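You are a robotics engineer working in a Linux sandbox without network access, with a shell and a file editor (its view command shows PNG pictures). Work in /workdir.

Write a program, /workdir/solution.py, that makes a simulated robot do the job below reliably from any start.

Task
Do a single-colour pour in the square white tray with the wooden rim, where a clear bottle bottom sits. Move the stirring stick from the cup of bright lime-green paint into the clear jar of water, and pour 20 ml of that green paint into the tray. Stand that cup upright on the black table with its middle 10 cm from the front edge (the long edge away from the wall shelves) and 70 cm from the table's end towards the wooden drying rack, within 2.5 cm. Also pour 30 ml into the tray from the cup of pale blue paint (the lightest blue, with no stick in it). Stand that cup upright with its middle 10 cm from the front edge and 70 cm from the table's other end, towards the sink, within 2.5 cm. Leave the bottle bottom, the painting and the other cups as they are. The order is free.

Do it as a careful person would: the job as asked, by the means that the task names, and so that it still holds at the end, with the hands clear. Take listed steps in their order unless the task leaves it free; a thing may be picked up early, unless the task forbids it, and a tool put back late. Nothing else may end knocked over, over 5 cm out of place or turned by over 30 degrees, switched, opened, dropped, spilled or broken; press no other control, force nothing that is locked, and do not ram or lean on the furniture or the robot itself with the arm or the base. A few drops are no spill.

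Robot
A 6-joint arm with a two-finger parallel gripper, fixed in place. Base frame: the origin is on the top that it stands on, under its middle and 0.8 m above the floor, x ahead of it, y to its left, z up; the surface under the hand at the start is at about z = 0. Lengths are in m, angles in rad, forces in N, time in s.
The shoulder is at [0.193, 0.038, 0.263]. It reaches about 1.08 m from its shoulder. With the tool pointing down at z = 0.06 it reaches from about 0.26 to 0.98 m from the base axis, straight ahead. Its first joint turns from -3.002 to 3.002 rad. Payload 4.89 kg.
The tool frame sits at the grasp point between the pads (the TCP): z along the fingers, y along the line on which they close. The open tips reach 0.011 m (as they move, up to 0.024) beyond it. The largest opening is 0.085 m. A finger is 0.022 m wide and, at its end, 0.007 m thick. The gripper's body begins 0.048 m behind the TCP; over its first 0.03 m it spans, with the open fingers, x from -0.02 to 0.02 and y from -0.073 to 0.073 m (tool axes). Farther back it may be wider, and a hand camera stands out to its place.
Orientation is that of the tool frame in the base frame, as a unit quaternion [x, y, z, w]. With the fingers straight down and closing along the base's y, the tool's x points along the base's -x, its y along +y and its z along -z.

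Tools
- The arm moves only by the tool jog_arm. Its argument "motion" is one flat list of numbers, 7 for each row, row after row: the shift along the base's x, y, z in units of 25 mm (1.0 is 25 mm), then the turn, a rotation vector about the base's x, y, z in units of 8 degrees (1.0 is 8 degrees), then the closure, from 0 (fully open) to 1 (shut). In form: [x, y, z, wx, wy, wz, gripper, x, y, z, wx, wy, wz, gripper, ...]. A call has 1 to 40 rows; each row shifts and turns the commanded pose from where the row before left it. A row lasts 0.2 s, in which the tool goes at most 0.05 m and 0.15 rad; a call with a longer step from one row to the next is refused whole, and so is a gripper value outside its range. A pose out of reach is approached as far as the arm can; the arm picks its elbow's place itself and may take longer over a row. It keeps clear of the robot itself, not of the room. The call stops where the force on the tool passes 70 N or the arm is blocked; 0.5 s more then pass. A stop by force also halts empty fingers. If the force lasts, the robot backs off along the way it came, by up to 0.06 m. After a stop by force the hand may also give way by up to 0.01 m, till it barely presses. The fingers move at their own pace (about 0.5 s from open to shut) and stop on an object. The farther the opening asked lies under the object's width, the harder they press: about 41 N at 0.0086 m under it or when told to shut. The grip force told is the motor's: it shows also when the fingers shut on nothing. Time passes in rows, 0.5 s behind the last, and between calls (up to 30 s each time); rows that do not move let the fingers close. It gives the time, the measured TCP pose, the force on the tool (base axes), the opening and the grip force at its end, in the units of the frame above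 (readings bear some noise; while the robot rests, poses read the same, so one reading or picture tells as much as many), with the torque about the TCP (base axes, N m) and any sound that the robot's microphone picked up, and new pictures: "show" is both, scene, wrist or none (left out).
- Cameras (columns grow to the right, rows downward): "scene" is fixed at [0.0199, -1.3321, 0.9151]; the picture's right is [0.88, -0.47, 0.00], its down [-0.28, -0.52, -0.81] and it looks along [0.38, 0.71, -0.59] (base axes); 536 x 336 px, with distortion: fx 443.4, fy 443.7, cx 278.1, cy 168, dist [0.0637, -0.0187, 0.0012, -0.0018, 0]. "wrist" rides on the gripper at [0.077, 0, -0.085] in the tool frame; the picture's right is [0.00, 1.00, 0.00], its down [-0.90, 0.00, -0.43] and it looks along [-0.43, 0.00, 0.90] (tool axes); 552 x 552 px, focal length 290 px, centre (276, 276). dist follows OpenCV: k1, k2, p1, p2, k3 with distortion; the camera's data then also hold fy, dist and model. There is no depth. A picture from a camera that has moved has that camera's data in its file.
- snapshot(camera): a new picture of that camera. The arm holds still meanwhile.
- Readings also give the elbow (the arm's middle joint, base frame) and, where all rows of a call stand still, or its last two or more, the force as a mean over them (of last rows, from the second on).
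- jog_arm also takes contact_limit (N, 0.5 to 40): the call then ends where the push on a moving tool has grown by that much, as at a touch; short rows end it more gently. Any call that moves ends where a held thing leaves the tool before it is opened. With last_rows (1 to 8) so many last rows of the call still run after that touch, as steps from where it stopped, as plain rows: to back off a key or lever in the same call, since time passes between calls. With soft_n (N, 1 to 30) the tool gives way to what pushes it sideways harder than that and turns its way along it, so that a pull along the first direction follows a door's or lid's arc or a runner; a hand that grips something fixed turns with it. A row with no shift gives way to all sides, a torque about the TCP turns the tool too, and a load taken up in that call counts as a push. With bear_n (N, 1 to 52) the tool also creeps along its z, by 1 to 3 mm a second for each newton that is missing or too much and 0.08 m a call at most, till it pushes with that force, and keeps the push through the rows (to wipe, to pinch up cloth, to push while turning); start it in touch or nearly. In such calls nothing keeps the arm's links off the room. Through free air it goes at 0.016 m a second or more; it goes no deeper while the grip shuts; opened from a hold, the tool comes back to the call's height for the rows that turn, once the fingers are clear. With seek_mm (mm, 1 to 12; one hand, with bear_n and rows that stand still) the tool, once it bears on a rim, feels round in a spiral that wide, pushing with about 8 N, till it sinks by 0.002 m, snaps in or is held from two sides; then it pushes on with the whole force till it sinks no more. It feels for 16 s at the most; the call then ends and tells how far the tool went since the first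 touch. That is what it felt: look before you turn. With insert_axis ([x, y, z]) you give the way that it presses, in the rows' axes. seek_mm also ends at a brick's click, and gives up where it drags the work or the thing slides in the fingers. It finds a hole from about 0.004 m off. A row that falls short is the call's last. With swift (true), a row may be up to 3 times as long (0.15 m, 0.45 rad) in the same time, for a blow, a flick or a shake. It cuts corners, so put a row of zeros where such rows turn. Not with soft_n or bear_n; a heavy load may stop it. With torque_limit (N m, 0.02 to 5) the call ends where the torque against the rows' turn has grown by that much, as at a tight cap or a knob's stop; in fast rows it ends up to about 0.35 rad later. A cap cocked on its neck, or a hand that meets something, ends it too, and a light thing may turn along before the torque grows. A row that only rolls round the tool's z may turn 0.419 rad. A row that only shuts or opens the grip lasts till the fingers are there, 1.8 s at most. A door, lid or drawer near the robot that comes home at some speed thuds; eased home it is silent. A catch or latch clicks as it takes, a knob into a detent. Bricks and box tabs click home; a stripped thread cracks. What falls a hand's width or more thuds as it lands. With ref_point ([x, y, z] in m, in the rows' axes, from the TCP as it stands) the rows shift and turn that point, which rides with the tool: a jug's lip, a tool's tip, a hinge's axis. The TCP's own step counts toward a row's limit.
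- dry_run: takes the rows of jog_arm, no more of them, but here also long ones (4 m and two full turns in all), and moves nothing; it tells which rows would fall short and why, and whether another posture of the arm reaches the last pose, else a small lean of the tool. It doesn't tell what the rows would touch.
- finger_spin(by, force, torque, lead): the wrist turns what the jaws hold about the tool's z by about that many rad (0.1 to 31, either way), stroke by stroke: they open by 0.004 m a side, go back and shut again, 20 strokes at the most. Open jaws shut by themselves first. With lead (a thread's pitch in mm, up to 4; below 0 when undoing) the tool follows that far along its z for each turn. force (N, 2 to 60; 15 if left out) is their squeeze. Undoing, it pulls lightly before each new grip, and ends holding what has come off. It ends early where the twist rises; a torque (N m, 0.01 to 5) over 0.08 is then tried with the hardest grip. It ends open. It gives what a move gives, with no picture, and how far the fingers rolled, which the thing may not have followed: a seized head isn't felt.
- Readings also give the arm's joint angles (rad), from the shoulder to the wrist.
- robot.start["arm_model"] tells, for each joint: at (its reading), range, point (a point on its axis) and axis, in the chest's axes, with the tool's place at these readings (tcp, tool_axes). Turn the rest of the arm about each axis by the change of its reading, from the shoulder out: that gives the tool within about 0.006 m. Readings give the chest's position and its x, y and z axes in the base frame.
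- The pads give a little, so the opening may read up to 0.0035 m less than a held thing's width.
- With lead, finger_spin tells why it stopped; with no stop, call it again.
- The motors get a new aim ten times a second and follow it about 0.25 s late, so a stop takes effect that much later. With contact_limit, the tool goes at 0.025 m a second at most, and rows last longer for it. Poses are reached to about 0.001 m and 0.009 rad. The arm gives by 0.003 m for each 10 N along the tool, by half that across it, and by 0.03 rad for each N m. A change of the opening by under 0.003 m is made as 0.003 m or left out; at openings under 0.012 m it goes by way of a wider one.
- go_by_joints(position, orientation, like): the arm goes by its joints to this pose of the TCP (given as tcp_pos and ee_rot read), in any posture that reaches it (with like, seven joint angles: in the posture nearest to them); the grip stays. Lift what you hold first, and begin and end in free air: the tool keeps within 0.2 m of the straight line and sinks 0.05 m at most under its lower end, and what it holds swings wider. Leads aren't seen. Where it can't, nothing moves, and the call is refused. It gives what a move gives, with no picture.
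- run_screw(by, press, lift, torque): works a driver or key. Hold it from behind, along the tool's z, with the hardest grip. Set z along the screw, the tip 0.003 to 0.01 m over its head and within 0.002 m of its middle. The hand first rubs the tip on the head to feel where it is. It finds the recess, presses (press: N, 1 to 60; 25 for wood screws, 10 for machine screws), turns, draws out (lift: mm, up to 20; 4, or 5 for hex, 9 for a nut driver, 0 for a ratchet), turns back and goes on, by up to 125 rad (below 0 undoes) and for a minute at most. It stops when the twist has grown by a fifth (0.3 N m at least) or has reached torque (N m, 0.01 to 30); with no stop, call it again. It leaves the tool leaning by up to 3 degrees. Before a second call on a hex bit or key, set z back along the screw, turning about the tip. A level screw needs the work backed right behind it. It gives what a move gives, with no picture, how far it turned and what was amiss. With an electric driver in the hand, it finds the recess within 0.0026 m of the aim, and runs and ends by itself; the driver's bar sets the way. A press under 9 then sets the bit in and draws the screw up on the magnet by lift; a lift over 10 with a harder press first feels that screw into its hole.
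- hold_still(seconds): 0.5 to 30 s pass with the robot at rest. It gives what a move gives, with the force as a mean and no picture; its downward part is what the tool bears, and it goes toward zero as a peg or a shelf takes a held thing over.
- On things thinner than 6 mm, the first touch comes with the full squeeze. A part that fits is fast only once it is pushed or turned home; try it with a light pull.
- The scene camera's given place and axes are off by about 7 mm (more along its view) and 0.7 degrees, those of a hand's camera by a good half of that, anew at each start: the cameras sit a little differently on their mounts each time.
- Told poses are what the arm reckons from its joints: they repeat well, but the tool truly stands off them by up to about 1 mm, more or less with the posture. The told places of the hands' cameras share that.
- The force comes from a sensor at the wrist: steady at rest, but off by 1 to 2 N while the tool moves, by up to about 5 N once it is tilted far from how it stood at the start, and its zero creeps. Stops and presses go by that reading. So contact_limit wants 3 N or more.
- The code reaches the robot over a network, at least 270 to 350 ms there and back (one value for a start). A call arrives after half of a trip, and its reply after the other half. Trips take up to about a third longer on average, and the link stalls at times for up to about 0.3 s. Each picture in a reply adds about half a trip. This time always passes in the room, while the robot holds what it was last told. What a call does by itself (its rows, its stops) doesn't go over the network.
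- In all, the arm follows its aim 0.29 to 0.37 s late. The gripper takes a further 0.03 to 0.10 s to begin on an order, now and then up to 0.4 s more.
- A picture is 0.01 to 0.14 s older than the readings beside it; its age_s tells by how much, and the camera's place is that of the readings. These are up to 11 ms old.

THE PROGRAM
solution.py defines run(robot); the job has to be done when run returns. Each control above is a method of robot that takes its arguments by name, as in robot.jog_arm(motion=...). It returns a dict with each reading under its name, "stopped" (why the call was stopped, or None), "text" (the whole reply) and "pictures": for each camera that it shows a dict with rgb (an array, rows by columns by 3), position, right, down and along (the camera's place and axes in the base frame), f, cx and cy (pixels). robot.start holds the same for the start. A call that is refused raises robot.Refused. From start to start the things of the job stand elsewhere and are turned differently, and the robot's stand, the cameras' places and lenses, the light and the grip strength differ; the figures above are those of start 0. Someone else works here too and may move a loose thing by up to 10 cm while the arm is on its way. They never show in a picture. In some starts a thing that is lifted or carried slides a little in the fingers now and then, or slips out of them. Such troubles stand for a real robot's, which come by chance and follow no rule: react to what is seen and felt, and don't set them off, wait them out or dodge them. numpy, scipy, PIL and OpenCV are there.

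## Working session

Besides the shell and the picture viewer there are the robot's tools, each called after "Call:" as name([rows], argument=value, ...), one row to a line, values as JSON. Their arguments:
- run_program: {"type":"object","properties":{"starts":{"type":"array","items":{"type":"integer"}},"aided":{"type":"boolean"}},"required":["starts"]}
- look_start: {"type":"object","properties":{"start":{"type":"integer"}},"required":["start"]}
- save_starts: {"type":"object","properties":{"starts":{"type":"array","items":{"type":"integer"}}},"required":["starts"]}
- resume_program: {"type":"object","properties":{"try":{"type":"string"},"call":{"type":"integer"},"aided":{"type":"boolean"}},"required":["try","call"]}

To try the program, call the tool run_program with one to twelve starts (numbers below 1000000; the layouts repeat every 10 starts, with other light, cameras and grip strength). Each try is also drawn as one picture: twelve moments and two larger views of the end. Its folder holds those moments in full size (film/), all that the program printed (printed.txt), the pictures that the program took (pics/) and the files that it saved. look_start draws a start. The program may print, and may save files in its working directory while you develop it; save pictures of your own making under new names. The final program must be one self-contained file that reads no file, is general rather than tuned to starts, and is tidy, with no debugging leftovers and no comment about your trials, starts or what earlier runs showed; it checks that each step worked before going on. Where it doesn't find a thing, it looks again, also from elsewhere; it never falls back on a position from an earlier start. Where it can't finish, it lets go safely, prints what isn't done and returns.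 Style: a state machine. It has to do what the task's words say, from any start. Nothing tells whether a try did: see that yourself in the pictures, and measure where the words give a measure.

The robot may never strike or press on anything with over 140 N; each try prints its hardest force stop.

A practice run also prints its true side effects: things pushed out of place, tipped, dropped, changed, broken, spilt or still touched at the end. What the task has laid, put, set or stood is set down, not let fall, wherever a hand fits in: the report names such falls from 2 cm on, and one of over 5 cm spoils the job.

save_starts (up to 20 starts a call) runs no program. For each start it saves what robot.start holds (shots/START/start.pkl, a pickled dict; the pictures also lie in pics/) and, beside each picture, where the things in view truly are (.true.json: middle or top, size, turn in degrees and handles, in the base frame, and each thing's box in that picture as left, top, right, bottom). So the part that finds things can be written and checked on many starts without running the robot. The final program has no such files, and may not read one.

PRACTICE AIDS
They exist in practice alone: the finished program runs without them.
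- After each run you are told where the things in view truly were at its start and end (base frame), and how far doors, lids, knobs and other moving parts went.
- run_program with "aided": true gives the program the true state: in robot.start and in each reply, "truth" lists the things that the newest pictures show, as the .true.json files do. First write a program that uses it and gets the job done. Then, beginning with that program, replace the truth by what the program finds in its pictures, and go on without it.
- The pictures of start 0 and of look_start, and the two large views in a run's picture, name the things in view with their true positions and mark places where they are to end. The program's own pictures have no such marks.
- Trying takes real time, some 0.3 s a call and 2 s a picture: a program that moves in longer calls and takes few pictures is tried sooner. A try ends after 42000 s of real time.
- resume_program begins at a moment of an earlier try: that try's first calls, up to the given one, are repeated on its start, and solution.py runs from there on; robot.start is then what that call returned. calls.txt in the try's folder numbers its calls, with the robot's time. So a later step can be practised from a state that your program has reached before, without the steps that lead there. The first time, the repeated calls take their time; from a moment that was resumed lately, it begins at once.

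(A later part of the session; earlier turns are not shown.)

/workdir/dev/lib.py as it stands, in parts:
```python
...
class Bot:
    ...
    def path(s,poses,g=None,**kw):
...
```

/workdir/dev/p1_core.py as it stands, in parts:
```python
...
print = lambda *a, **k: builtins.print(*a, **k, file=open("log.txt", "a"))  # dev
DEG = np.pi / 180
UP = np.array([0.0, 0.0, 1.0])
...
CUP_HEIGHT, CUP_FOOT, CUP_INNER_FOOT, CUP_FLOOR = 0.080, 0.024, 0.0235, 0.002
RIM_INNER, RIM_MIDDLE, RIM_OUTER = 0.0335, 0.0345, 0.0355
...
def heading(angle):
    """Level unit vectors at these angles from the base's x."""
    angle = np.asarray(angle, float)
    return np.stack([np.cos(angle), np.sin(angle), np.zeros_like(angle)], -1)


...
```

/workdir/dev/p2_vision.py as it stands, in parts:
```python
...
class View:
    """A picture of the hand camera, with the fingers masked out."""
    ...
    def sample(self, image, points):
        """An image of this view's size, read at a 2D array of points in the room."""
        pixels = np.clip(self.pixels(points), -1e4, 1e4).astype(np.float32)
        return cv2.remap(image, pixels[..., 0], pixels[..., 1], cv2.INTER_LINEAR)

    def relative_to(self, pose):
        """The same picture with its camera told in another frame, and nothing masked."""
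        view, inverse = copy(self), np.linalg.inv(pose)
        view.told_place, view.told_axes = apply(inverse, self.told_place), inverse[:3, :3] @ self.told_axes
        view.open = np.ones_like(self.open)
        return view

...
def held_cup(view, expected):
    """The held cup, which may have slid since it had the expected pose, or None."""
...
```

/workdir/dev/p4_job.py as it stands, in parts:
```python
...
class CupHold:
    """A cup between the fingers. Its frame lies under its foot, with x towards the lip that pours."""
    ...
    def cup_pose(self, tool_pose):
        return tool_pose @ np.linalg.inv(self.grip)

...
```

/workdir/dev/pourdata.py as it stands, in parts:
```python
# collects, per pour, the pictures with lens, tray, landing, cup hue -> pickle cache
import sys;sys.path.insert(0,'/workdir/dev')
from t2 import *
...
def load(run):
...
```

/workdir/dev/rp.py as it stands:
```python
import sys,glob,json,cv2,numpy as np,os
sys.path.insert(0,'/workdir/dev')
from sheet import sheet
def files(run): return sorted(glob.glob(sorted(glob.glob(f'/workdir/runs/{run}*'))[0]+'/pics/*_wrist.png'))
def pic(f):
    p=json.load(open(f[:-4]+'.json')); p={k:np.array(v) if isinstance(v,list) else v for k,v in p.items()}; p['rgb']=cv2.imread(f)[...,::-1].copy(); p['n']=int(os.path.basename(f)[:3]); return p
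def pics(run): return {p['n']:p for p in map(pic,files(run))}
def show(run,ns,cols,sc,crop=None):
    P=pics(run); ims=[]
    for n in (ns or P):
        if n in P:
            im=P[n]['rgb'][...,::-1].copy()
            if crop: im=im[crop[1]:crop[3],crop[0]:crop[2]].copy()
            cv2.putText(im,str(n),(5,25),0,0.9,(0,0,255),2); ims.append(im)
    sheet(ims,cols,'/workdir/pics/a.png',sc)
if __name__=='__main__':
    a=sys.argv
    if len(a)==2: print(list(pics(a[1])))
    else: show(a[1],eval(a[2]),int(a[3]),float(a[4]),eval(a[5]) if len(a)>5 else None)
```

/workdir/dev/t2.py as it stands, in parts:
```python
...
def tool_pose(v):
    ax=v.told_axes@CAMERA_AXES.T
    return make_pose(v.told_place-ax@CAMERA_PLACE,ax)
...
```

```bash
cd /workdir; for s in 1 7 15; do echo "== $s"; awk '/\] aim_cup/{n++} n==2' runs/021_start$s/log.txt | sed -n '1,75p' | awk '/stand_cup/{exit} {print}' | sed 's/  */ /g' | cut -c1-130; done
```

```text
== 1
[288] aim_cup
 pour [ 0.64044829 -0.51269952 0. ] -150.00000000000003 [ 0.0622254 -0.0622254 0. ]
 held cup 0.0624 17.0 [-0.2 -0.6 0. ] 0.63
[306] pour
 area 0.0 rim 0.57 level 50.9 lean [-0.5 -0.5] 307.2 tilt 45.0 poured 0.0 flow 0.00
 area 0.0 rim 0.57 level 51.9 lean [-0.8 -0.8] 309.6 tilt 48.0 poured 0.0 flow 0.00
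 area 0.0 rim 0.58 level 53.0 lean [-1. -1.] 311.9 tilt 51.0 poured 0.0 flow 0.00
 area 0.0 rim 0.58 level 51.9 lean [-0.8 -0.3] 314.2 tilt 54.0 poured 0.0 flow 0.00
 area 0.0 rim 0.59 level 52.1 lean [-0.3 -1. ] 316.3 tilt 55.2 poured 0.0 flow 0.00
 area 0.0 rim 0.58 level 52.1 lean [-0.5 -0.3] 318.4 tilt 56.4 poured 0.0 flow 0.00
 area 0.0 rim 0.58 level 49.8 lean [-0.5 2. ] 320.5 tilt 57.6 poured 0.0 flow 0.00
 area 0.0 rim 0.58 level 52.5 lean [-0.5 -0.8] 322.6 tilt 58.8 poured 0.0 flow 0.00
 area 0.0 rim 0.58 level 53.2 lean [-1. -2.] 324.7 tilt 60.0 poured 0.0 flow 0.00
 area 0.0 rim 0.59 level 50.7 lean [-0.3 -0. ] 326.7 tilt 61.2 poured 0.0 flow 0.00
 area 0.0 rim 0.58 level 48.9 lean [-0.5 1.5] 328.8 tilt 62.4 poured 0.0 flow 0.00
 area 0.0 rim 0.57 level 50.7 lean [-0.5 -0.5] 330.9 tilt 63.6 poured 0.0 flow 0.00
 area 0.0 rim 0.57 level 48.4 lean [-0.5 1.5] 332.9 tilt 64.8 poured 0.0 flow 0.00
 area 6.8 rim 0.57 thin True scatter 1.18 full 51.9 level 52.1 lean [-0.5 -1.8] 335.0 tilt 66.0 poured -0.2 flow 0.00
 area 13.6 rim 0.56 level 45.1 lean [-0.5 2. ] 337.1 tilt 66.6 poured 6.7 flow 3.32
 area 18.6 rim 0.57 level 47.2 lean [-0.5 -0.8] 339.1 tilt 66.6 poured 4.7 flow 0.00
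 area 21.2 rim 0.58 level 42.9 lean [-0.5 2. ] 341.2 tilt 67.2 poured 8.9 flow 2.02
 area 27.7 rim 0.57 level 45.8 lean [-0.5 -1.5] 343.2 tilt 67.2 poured 6.1 flow 0.00
 area 31.3 rim 0.57 level 43.3 lean [-0.5 -0.8] 345.3 tilt 67.8 poured 8.6 flow 1.19
 area 35.4 rim 0.57 level 40.3 lean [-0.5 0.5] 347.4 tilt 68.5 poured 11.6 flow 1.44
 area 39.6 rim 0.57 level 40.1 lean [-0.5 -1. ] 349.5 tilt 69.1 poured 11.7 flow 0.07
 area 46.7 rim 0.57 level 36.3 lean [-0.5 0.5] 351.5 tilt 69.7 poured 15.5 flow 1.90
 area 49.3 rim 0.57 level 36.3 lean [-0.5 0.5] 353.5 tilt 69.7 poured 15.6 flow 0.03
 area 51.9 rim 0.57 level 35.2 lean [-1. -0.3] 355.5 tilt 70.3 poured 16.7 flow 0.55
 area 54.0 rim 0.58 level 31.0 lean [-1.3 1.5] 357.6 tilt 70.9 poured 20.8 flow 1.96
 area 56.2 rim 0.58 level 31.6 lean [-1. 0.7] 359.6 tilt 70.9 poured 20.2 flow 0.00
 area 57.7 rim 0.56 level 32.1 lean [-0.5 0.2] 361.6 tilt 71.5 poured 20.2 flow 0.00
 area 59.7 rim 0.56 level 30.5 lean [-1.3 -0. ] 363.6 tilt 72.1 poured 21.4 flow 0.58
 area 61.7 rim 0.56 level 29.0 lean [-1. 0.2] 365.6 tilt 72.7 poured 22.8 flow 0.72
 area 64.5 rim 0.56 level 25.2 lean [-1.5 0.2] 367.7 tilt 73.3 poured 26.7 flow 1.85
 area 67.5 rim 0.55 level 25.2 lean [-0.8 -0.3] 369.8 tilt 73.3 poured 26.6 flow 0.00
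[370] check_amount
 area 68.9 rim 0.59 level 26.9 lean [-1. 2.]
 area 68.7 rim 0.58 level 28.9 lean [-1.5 1. ]
 area 67.8 rim 0.58 level 29.3 lean [-0.3 0.5]
 area 68.9 rim 0.58 level 27.1 lean [-0.8 -1.8]
 poured [26.6 24.9 23. 24.8]
[384] pour
 area 67.2 rim 0.56 level 24.0 lean [-0.3 -0.5] 384.8 tilt 73.9 poured 27.8 flow 2.54
[385] check_amount
 area 67.8 rim 0.59 level 25.7 lean [-1. 1.5]
 area 64.5 rim 0.58 level 26.6 lean [-0.3 -2.5]
 area 66.0 rim 0.58 level 26.8 lean [-0. 1.5]
 area 65.7 rim 0.58 level 25.6 lean [-0.8 -1.8]
 poured [26.2 26.2 25.2 26.2]
== 7
[281] aim_cup
 pour [ 0.64080856 -0.50980601 0. ] -150.00000000000003 [ 0.0622254 -0.0622254 0. ]
 held cup 0.0609 15.6 [ 1.2 -0.6 3.2] 0.54
[298] pour
 area 0.0 rim 0.51 level 52.0 lean [0. 0.] 299.4 tilt 45.0 poured 0.0 flow 0.00
 area 0.0 rim 0.51 level 51.5 lean [-0.5 -2. ] 301.7 tilt 48.0 poured 0.0 flow 0.00
 area 0.0 rim 0.51 level 53.3 lean [-0.2 -3. ] 304.1 tilt 51.0 poured 0.0 flow 0.00
 area 0.0 rim 0.50 level 52.1 lean [-0.8 1. ] 306.3 tilt 54.0 poured 0.0 flow 0.00
 area 0.0 rim 0.51 level 51.9 lean [0. 0.] 308.4 tilt 55.2 poured 0.0 flow 0.00
 area 0.0 rim 0.50 level 50.3 lean [-0.2 2.8] 310.5 tilt 56.4 poured 0.0 flow 0.00
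 area 0.0 rim 0.50 level 50.6 lean [-0.2 0.3] 312.7 tilt 57.6 poured 0.0 flow 0.00
 area 0.0 rim 0.49 level 53.5 lean [-0.2 0.3] 314.9 tilt 58.8 poured 0.0 flow 0.00
 area 0.0 rim 0.49 level 49.2 lean [-0.2 3.5] 317.0 tilt 60.0 poured 0.0 flow 0.00
 area 0.0 rim 0.49 level 50.0 lean [0.2 2.5] 319.1 tilt 61.2 poured 0.0 flow 0.00
 area 0.0 rim 0.47 level 47.6 lean [0. 4.8] 321.2 tilt 62.4 poured 0.0 flow 0.00
 area 0.0 rim 0.47 level 45.9 lean [0. 6.5] 323.2 tilt 63.6 poured 0.0 flow 0.00
 area 3.8 rim 0.48 thin True scatter 1.71 full 51.0 level 51.2 lean [0. 1.] 325.4 tilt 64.8 poured -0.2 flow 0.00
 area 10.5 rim 0.48 level 48.6 lean [ 0. -0.5] 327.4 tilt 65.5 poured 2.5 flow 1.32
 area 18.1 rim 0.48 level 48.4 lean [ 0. -0.] 329.6 tilt 66.1 poured 2.6 flow 0.06
 area 25.5 rim 0.48 level 43.9 lean [0. 2.5] 331.7 tilt 66.7 poured 7.2 flow 2.19
 area 29.9 rim 0.48 level 43.3 lean [0. 2.5] 333.8 tilt 66.7 poured 7.8 flow 0.29
 area 31.7 rim 0.47 level 41.2 lean [0. 2.5] 335.8 tilt 67.4 poured 9.8 flow 1.00
 area 39.2 rim 0.48 level 43.5 lean [ 0. -0.8] 337.8 tilt 68.0 poured 7.8 flow 0.00
 area 43.6 rim 0.47 level 37.8 lean [0. 2.2] 339.8 tilt 68.6 poured 13.3 flow 2.74
 area 46.7 rim 0.47 level 37.5 lean [0. 2.5] 341.8 tilt 68.6 poured 13.5 flow 0.13
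 area 48.2 rim 0.48 level 36.1 lean [-0.5 0.5] 343.8 tilt 69.2 poured 15.0 flow 0.72
 area 52.6 rim 0.48 level 32.8 lean [-1.2 2.2] 345.8 tilt 69.8 poured 18.2 flow 1.62
 area 54.0 rim 0.48 level 31.1 lean [-0.8 3.2] 347.8 tilt 69.8 poured 20.0 flow 0.87
 area 54.0 rim 0.48 level 32.7 lean [-0.2 1.5] 349.8 tilt 70.4 poured 18.4 flow 0.00
 area 52.6 rim 0.48 level 31.4 lean [-0.5 1. ] 351.7 tilt 71.0 poured 19.7 flow 0.68
 area 52.6 rim 0.48 level 26.0 lean [-1.5 4.5] 353.8 tilt 71.5 poured 25.0 flow 2.56
 area 52.6 rim 0.48 level 23.4 lean [-2. 4.5] 355.7 tilt 71.5 poured 27.6 flow 1.35
 area 52.6 rim 0.48 level 21.8 lean [-2. 4.8] 357.6 tilt 72.1 poured 29.2 flow 0.85
[358] check_amount
 area 52.6 rim 0.50 level 29.1 lean [-0.2 1.5]
 area 52.6 rim 0.49 level 30.5 lean [0. 2.2]
 area 52.6 rim 0.49 level 29.1 lean [0. 3.5]
 area 51.9 rim 0.50 level 31.1 lean [0.8 1. ]
 poured [27.6 22. 21.9 20.5]
[371] pour
 area 50.8 rim 0.48 level 21.6 lean [-0.7 4. ] 372.3 tilt 72.7 poured 29.4 flow 6.23
[372] check_amount
 area 50.8 rim 0.50 level 27.0 lean [0.3 1. ]
 area 51.9 rim 0.50 level 28.2 lean [0. 0.]
 area 50.8 rim 0.50 level 30.1 lean [0.5 1.5]
 area 50.8 rim 0.50 level 28.5 lean [-0.2 -1.2]
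 poured [24. 24. 22.9 22.6]
[386] pour
 area 50.8 rim 0.47 level 23.8 lean [-0.5 1.5] 387.1 tilt 73.3 poured 27.2 flow 3.96
[387] check_amount
 area 50.8 rim 0.50 level 26.2 lean [0.3 0.8]
 area 50.8 rim 0.50 level 25.7 lean [0.5 0.8]
 area 50.8 rim 0.50 level 26.9 lean [ 0.3 -0.7]
 area 50.8 rim 0.49 level 29.1 lean [0.8 1.5]
 poured [24.8 25.3 24.8 24.1]
[401] pour
 area 50.8 rim 0.49 level 24.0 lean [ 0. -1.7] 402.0 tilt 73.9 poured 27.1 flow 1.86
 area 50.8 rim 0.49 level 23.2 lean [-0.2 -1. ] 403.9 tilt 73.9 poured 27.9 flow 0.42
 area 50.8 rim 0.48 level 20.7 lean [-1. 2.3] 406.1 tilt 74.5 poured 30.3 flow 1.11
[406] check_amount
 area 50.8 rim 0.51 level 26.2 lean [ 0.5 -1.7]
 area 50.8 rim 0.52 level 25.3 lean [0.5 2. ]
 area 50.8 rim 0.52 level 25.6 lean [ 0.3 -0.7]
 area 50.8 rim 0.52 level 26.3 lean [ 0.3 -1. ]
 poured [27.9 25.7 25.4 25.4]
[420] pour
 area 50.8 rim 0.47 level 19.2 lean [-1.2 2.5] 420.8 tilt 75.1 poured 31.8 flow 4.93
[421] check_amount
 area 50.8 rim 0.51 level 25.6 lean [ 0.5 -1.5]
 area 51.9 rim 0.52 level 25.3 lean [0.5 1.8]
 area 50.8 rim 0.52 level 26.2 lean [0.3 1.3]
 area 50.8 rim 0.52 level 26.4 lean [ 0.3 -2. ]
 poured [25.4 25.8 25.4 24.8]
[435] pour
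 area 50.8 rim 0.47 level 21.3 lean [-0.2 0.5] 435.9 tilt 75.7 poured 29.7 flow 3.33
== 15
[264] aim_cup
 pour [ 0.64089241 -0.50703821 0. ] -150.00000000000003 [ 0.0622254 -0.0622254 0. ]
 held cup 0.0624 16.8 [ 0.6 -0.4 0.4] 0.59
[280] pour
 area 0.0 rim 0.57 level 52.0 lean [-0.5 0. ] 281.7 tilt 45.0 poured 0.0 flow 0.00
 area 0.0 rim 0.55 level 52.5 lean [-0.2 -0.5] 283.8 tilt 48.0 poured 0.0 flow 0.00
 area 0.0 rim 0.56 level 54.1 lean [-0.2 -2.2] 285.9 tilt 51.0 poured 0.0 flow 0.00
 area 0.0 rim 0.56 level 53.8 lean [-0.8 -0.2] 288.0 tilt 54.0 poured 0.0 flow 0.00
 area 0.0 rim 0.56 level 53.6 lean [-0.5 -2.2] 289.9 tilt 55.2 poured 0.0 flow 0.00
 area 0.0 rim 0.57 level 51.0 lean [-0.5 1. ] 291.8 tilt 56.4 poured 0.0 flow 0.00
 area 0.0 rim 0.57 level 50.5 lean [-1. 0.8] 293.7 tilt 57.6 poured 0.0 flow 0.00
 area 0.0 rim 0.57 level 50.3 lean [-0.8 0.8] 295.6 tilt 58.8 poured 0.0 flow 0.00
 area 0.0 rim 0.57 level 49.0 lean [-1.3 2. ] 297.5 tilt 60.0 poured 0.0 flow 0.00
 area 0.0 rim 0.55 level 49.4 lean [-1. 1.3] 299.3 tilt 61.2 poured 0.0 flow 0.00
 area 0.0 rim 0.54 level 49.1 lean [-0.5 2.2] 301.2 tilt 62.4 poured 0.0 flow 0.00
 area 0.0 rim 0.54 level 49.2 lean [0.2 2.2] 303.0 tilt 63.6 poured 0.0 flow 0.00
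 area 1.0 rim 0.55 level 47.0 lean [-0.8 2.5] 304.9 tilt 64.8 poured 0.0 flow 0.00
 area 3.6 rim 0.55 thin True scatter 1.77 full 50.5 level 46.2 lean [-0.5 4.2] 306.7 tilt 66.0 poured 4.3 flow 2.40
 area 10.2 rim 0.55 level 46.0 lean [-0.5 2.2] 308.6 tilt 66.0 poured 4.5 flow 0.10
 area 15.2 rim 0.54 level 47.1 lean [-0.5 0.2] 310.4 tilt 66.6 poured 4.3 flow 0.00
 area 22.5 rim 0.55 level 48.0 lean [-0. -1.5] 312.2 tilt 67.1 poured 3.4 flow 0.00
 area 25.1 rim 0.55 level 43.1 lean [-1.3 -0.5] 314.0 tilt 67.7 poured 7.4 flow 2.22
 area 34.1 rim 0.55 level 41.3 lean [-0.8 -0.3] 315.9 tilt 67.7 poured 9.2 flow 0.95
 area 37.5 rim 0.54 level 42.8 lean [-0.8 -1.3] 317.7 tilt 68.2 poured 7.6 flow 0.00
 area 44.4 rim 0.54 level 38.2 lean [-1.3 0.2] 319.5 tilt 68.8 poured 12.3 flow 2.60
 area 44.4 rim 0.54 level 37.4 lean [-1. 0.2] 321.4 tilt 68.8 poured 13.1 flow 0.42
 area 44.4 rim 0.54 level 39.4 lean [-1. -2.] 323.2 tilt 69.3 poured 12.3 flow 0.00
 area 45.8 rim 0.55 level 34.3 lean [-1. 0.5] 325.0 tilt 69.9 poured 16.2 flow 2.14
 area 45.8 rim 0.55 level 35.0 lean [-1. -0.2] 326.8 tilt 69.9 poured 15.5 flow 0.00
 area 45.8 rim 0.55 level 34.9 lean [-0.5 -0.2] 328.6 tilt 70.4 poured 15.6 flow 0.07
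 area 44.4 rim 0.55 level 31.0 lean [0.2 1.3] 330.4 tilt 71.0 poured 19.5 flow 2.18
 area 44.4 rim 0.56 level 32.1 lean [-0.3 1. ] 332.2 tilt 71.0 poured 18.4 flow 0.00
 area 46.2 rim 0.55 level 31.5 lean [-0.3 0.3] 334.0 tilt 71.5 poured 19.0 flow 0.35
 area 44.4 rim 0.55 level 29.5 lean [-0.8 0. ] 335.8 tilt 72.0 poured 21.0 flow 1.08
 area 44.4 rim 0.55 level 28.9 lean [-1. -0.7] 337.6 tilt 72.6 poured 21.6 flow 0.34
 area 44.4 rim 0.54 level 26.8 lean [-1.3 -0.2] 339.4 tilt 73.1 poured 23.7 flow 1.16
 area 41.9 rim 0.55 level 24.5 lean [-0.5 0.8] 341.2 tilt 73.7 poured 26.0 flow 1.29
 area 41.9 rim 0.55 level 24.8 lean [-1.3 -1.2] 342.9 tilt 74.2 poured 25.7 flow 0.00
 area 41.9 rim 0.54 level 22.1 lean [-1. -0.5] 344.7 tilt 74.7 poured 28.4 flow 1.47
[345] check_amount
 area 41.9 rim 0.57 level 22.7 lean [-1.5 2.5]
 area 41.9 rim 0.57 level 24.9 lean [-0.8 2. ]
 area 41.9 rim 0.57 level 26.8 lean [-0.5 0. ]
 area 41.9 rim 0.57 level 25.8 lean [-0.8 1.3]
 poured [27.8 27.8 25.6 24.7]
```

```bash
cd /workdir; cat dev/t2.py | head -40; cat > dev/t_cmp.py <<'E'
import sys;sys.path.insert(0,'/workdir/dev')
from pourdata import *
rows=[]
for run,k in eval(sys.argv[1]):
    d=load(run)[k]; row=[]
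    for i in eval(sys.argv[2]):
        im=d['P'][i]['rgb'][150:450,126:426].copy()
        cv2.putText(im,'%s %.0f'%(run[4:],d['tilt'][i]),(3,14),0,.45,(255,0,0),1); row.append(im)
    rows.append(np.hstack(row))
cv2.imwrite('/workdir/pics/a.png',np.vstack(rows)[...,::-1])
E
python dev/t_cmp.py "[('021_start1',1),('021_start7',1),('021_start4',1),('021_start14',1)]" "[0,3,7,10,12]"
```

```text
import sys,time;sys.path.insert(0,'/workdir/dev')
from rp import *
from p4_job import *
from builtins import print
np.set_printoptions(precision=1,suppress=True,linewidth=200)
def lens_for(P):
    lens=Lens(); V=[View(P[n],lens) for n in list(P)[1:10]]
    cups=find_cups(V[:5],np.array([.6,-.25]),.7); calibrate(lens,V,[c.place for c in cups]); return lens
def tool_pose(v):
    ax=v.told_axes@CAMERA_AXES.T
    return make_pose(v.told_place-ax@CAMERA_PLACE,ax)
if __name__=='__main__':
    run=sys.argv[1]; P=pics(run); lens=lens_for(P); lean=np.zeros(3)
    for n in eval(sys.argv[2]):
        if n not in P: continue
        v=View(P[n],lens,.062); hold=CupHold(50*DEG); t=time.time(); e=hold.cup_pose(tool_pose(v)); cup=held_cup(v,e); t1=time.time()
        if cup is None: print(n,None); continue
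        sc,V,l=paint_in_cup(v,cup,lean); lean=(lean+l)/2
        print(n,'tilt %.1f'%(np.arccos(e[2,2])/DEG),apply(np.linalg.inv(e),cup.pose[:3,3])*1000,'k %.3f %.2f'%(cup.squash,cup.score),'| %.2f V %.1f'%(sc,V),l/DEG,'t %.2f %.2f'%(t1-t,time.time()-t1))
```

View /workdir/pics/a.png

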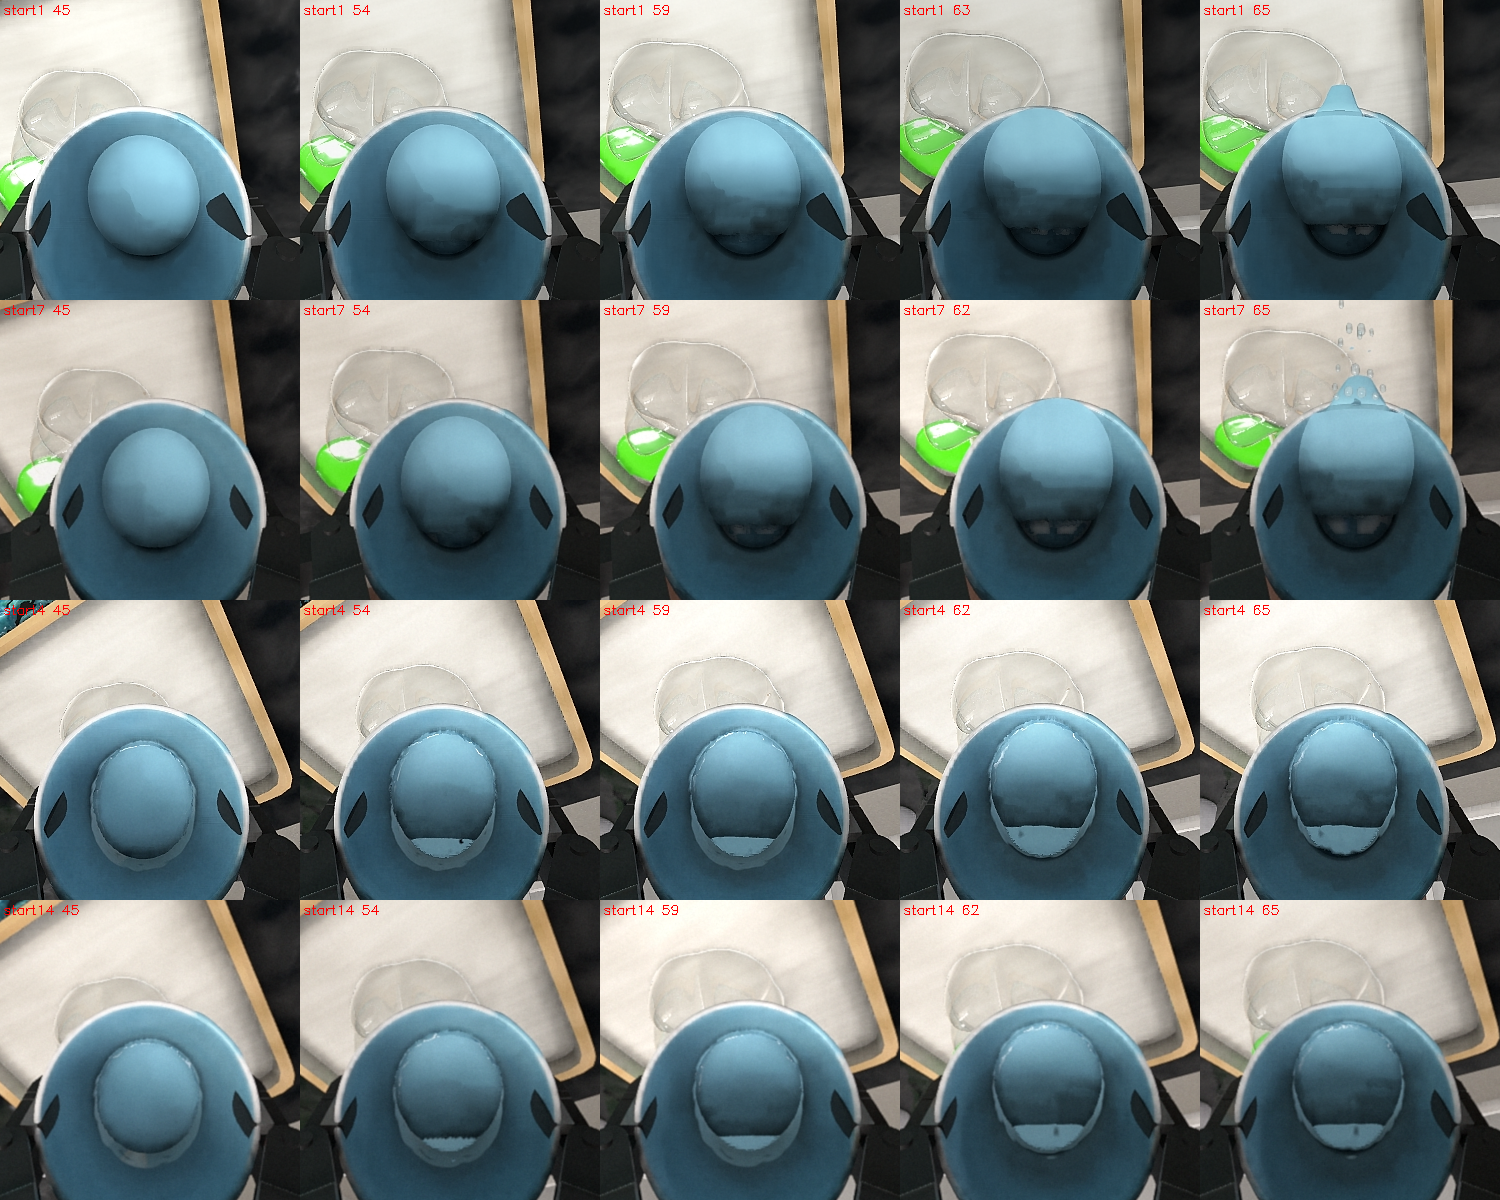

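```bash
cd /workdir; cat > dev/t_film.py <<'E'
import sys;sys.path.insert(0,'/workdir/dev')
from pourdata import *
from multiprocessing import Pool
def film(view,cup):
    local=view.relative_to(cup.pose)
    x,y=np.meshgrid(np.linspace(-.020,-.015,4),np.linspace(-.008,.008,7))
    floor=np.stack([x,y,0*x+CUP_FLOOR],-1)
    z,a=np.meshgrid(np.linspace(.04,.06,4),np.linspace(-.4,.4,7)+np.pi)
    r=CUP_INNER_FOOT+(RIM_INNER-CUP_INNER_FOOT)*z/CUP_HEIGHT
    wall=r[...,None]*heading(a)+z[...,None]*UP
    return np.median(local.sample(view.brightness,floor))-np.median(local.sample(view.brightness,wall))
def one(run):
    out=[]
    try: D=load(run)
    except Exception as e: return [run+' '+repr(e)]
    for d in D:
        r=[]
        for i in range(len(d['P'])):
            if d['area'][i]>12: break
            if d['tilt'][i]<56: continue
            v=View(d['P'][i],d['lens'],.062); e=CupHold(50*DEG).cup_pose(tool_pose(v)); cup=held_cup(v,e)
            r.append(film(v,cup) if cup else np.nan)
        out.append('%s %d V0 %.0f: '%(run,d['k'],np.nanmedian(d['level'][:12]))+' '.join('%.2f'%x for x in r))
    return out
if __name__=='__main__':
    runs=[os.path.basename(f) for p in sys.argv[1:] for f in sorted(glob.glob(f'/workdir/runs/{p}_start*'))]
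    with Pool(6) as p:
        for o in p.map(one,runs):
            for l in o: print(l)
E
nproc; OMP_NUM_THREADS=1 timeout 550 python dev/t_film.py 020 021
```

```text
2
020_start1 0 V0 38: 0.60 0.58 0.59 0.59 0.59 0.57 0.58 0.59 0.58 0.59 0.59 0.57 0.55 -0.09 -0.08
020_start1 1 V0 51: -0.45 -0.43 -0.33 -0.29 -0.44 -0.43 -0.43 -0.37 -0.27 -0.27
020_start11 0 V0 40: 0.58 0.49 0.50 0.58 0.59 0.59 0.56 0.56 0.53 0.55 0.55 0.57 0.56 0.52
020_start11 1 V0 40: 0.16 0.15 0.18 0.58 0.59 0.60 0.60 0.61 0.63 0.64 0.67 0.65 0.67 0.66
020_start12 0 V0 39: 0.61 0.60 0.61 0.60 0.60 0.60 0.60 0.61 0.58 0.60 0.60 0.57 0.58 0.55 0.13
020_start12 1 V0 37: 0.55 0.54 0.55 0.54 0.59 0.58 0.59 0.60 0.61 0.63 0.64 0.67 0.66 0.64 0.63
020_start13 0 V0 40: 0.58 0.58 0.58 0.58 0.58 0.58 0.54 0.56 0.57 0.56 0.53 0.54 0.52 0.49 0.37
020_start13 1 V0 37: 0.57 0.55 0.55 0.54 0.57 0.60 0.59 0.62 0.63 0.66 0.67 0.67 0.65 0.63
020_start2 0 V0 29: 0.56 0.57 0.56 0.57 0.57 0.56 0.57 0.54 0.56 0.58 0.58 0.56 0.56 0.58 0.56 0.55 0.58 0.55 -0.01 -0.12
020_start2 1 V0 38: 0.53 0.52 0.52 0.53 0.54 0.55 0.56 0.55 0.57 0.60 0.57 0.58 0.57 -0.31
020_start3 0 V0 28: 0.56 0.55 0.55 0.52 0.54 0.55 0.51 0.52 0.51 0.52 0.52 0.52 0.52 0.50 0.21 0.21 0.19 0.16 0.15 0.12
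020_start3 1 V0 38: 0.50 0.52 0.51 0.53 0.53 0.54 0.54 0.56 0.57 0.61 0.62 0.64 0.64 0.62 0.62
020_start4 0 V0 36: 0.56 0.55 0.54 0.55 0.57 0.56 0.54 0.55 0.49 0.52 0.53 0.49 0.48 -0.27 -0.24 -0.24 -0.23 -0.23 -0.25
020_start4 1 V0 41: 0.51 0.50 0.51 0.54 0.54 0.54 0.55 0.57 0.55 0.59 0.58 0.56 0.54 0.48
020_start5 0 V0 33: 0.56 0.56 0.56 0.55 0.54 0.54 0.52 0.50 0.44 0.47 0.46 0.42 0.46 -0.17 -0.16 -0.15 -0.14 -0.15 -0.16
020_start5 1 V0 40: 0.48 0.49 0.46 0.54 0.55 0.55 0.57 0.57 0.57 0.60 0.61 0.61 0.62 -0.34 -0.36
020_start6 0 V0 34: 0.56 0.58 0.55 0.55 0.57 0.58 0.53 0.54 0.52 0.54 0.51 0.51 0.01 0.04 -0.02 -0.02 0.00 -0.11
020_start6 1 V0 39: 0.53 0.54 0.53 0.55 0.57 0.58 0.59 0.60 0.62 0.63 0.60 0.64 0.65 0.62
020_start7 0 V0 36: 0.56 0.55 0.56 0.54 0.54 0.55 0.56 0.53 0.54 0.50 0.51 0.49 0.49 -0.10 -0.09 -0.08 -0.11 -0.11
020_start7 1 V0 51: -0.41 -0.41 -0.34 -0.31 -0.36 -0.39 -0.36 -0.31 -0.31 -0.27
020_start8 0 V0 37: 0.59 0.58 0.59 0.60 0.61 0.59 0.57 0.57 0.60 0.57 0.58 0.57 0.57 0.15
020_start8 1 V0 37: 0.50 0.50 0.50 0.55 0.53 0.55 0.55 0.57 0.59 0.61 0.60 0.60 0.60 0.58
020_start9 0 V0 32: 0.28 0.31 0.38 0.45 0.46 0.46 0.46 0.45 0.48 0.45 0.45 0.45 0.45 0.44
020_start9 1 V0 38: 0.51 0.48 0.51 0.51 0.59 0.59 0.57 0.57 0.59 0.65 0.65 0.65 0.62 0.61 0.58
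021_start1 0 V0 38: 0.59 0.57 0.58 0.59 0.58 0.57 0.55 0.55 0.56 0.58 0.55 0.55 0.52 -0.07 -0.09
021_start1 1 V0 52: -0.46 -0.39 -0.34 -0.29 -0.36 -0.44 -0.46 -0.41 -0.29
021_start14 0 V0 31: 0.56 0.55 0.56 0.56 0.60 0.57 0.54 0.54 0.54 0.56 0.53 0.53 0.51 -0.15 -0.12 -0.09 -0.10 -0.13 -0.17 -0.13
021_start14 1 V0 40: 0.53 0.53 0.52 0.55 0.57 0.58 0.59 0.60 0.60 0.60 0.63 0.61 0.62 0.55 -0.40 -0.45
021_start15 0 V0 34: 0.57 0.57 0.58 0.56 0.54 0.54 0.52 0.54 0.52 0.28 0.21 0.24 0.26 0.22 -0.14 -0.11 -0.11 -0.12 -0.15
021_start15 1 V0 51: -0.43 -0.33 -0.35 -0.35 -0.35 -0.38 -0.38 -0.35 -0.25 -0.24
021_start2 0 V0 30: 0.54 0.56 0.55 0.57 0.57 0.57 0.55 0.52 0.54 0.55 0.55 0.57 0.54 0.52 0.49 0.52 0.52 0.52 0.47 -0.07 -0.02
021_start2 1 V0 39: 0.55 0.54 0.52 0.54 0.55 0.55 0.52 0.55 0.53 0.54 0.53 0.56 0.57 -0.23
021_start3 0 V0 27: 0.57 0.57 0.56 0.52 0.55 0.55 0.53 0.52 0.53 0.55 0.54 0.56 0.57 0.55 0.55 0.50 0.53 0.48 0.47
021_start3 1 V0 36: 0.52 0.52 0.52 0.54 0.53 0.56 0.56 0.57 0.58 0.60 0.60 0.62 0.60 0.59 0.10
021_start4 0 V0 37: 0.05 0.59 0.58 0.57 0.57 0.57 0.57 0.56 0.56 0.54 0.55 0.55 0.56 0.57 0.53 0.54
021_start4 1 V0 42: 0.30 0.46 0.41 0.51 0.55 0.56 0.53 0.56 0.56 0.55 0.57 0.57
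021_start5 0 V0 35: 0.59 0.57 0.56 0.57 0.57 0.57 0.55 0.56 0.53 0.54 0.55 0.55 0.53 0.51 0.35 0.39 0.40
021_start5 1 V0 41: -0.04 0.52 0.51 0.52 0.54 0.54 0.59 0.59 0.58 0.60 0.57 0.26
021_start6 0 V0 36: 0.58 0.57 0.57 0.57 0.58 0.56 0.55 0.53 0.55 0.39 0.45 0.48 0.45 0.50 0.45 -0.04
021_start6 1 V0 38: 0.52 0.52 0.52 0.53 0.57 0.59 0.60 0.59 0.61 0.63 0.66 0.66 0.70 0.66 0.65 0.41
021_start7 0 V0 37: 0.56 0.56 0.55 0.54 0.56 0.55 0.58 0.55 0.51 0.54 0.55 0.54 0.51 0.07 0.39
021_start7 1 V0 51: -0.39 -0.37 -0.30 -0.34 -0.36 -0.18 -0.36 -0.29 -0.24
021_start8 0 V0 42: 0.58 0.58 0.57 0.59 0.58 0.60 0.58 0.59 0.57 0.57 0.57 0.57 0.55 -0.02 -0.03
021_start8 1 V0 38: 0.52 0.52 0.52 0.56 0.54 0.54 0.56 0.57 0.57 0.59 0.60 0.59 0.58 0.24
```

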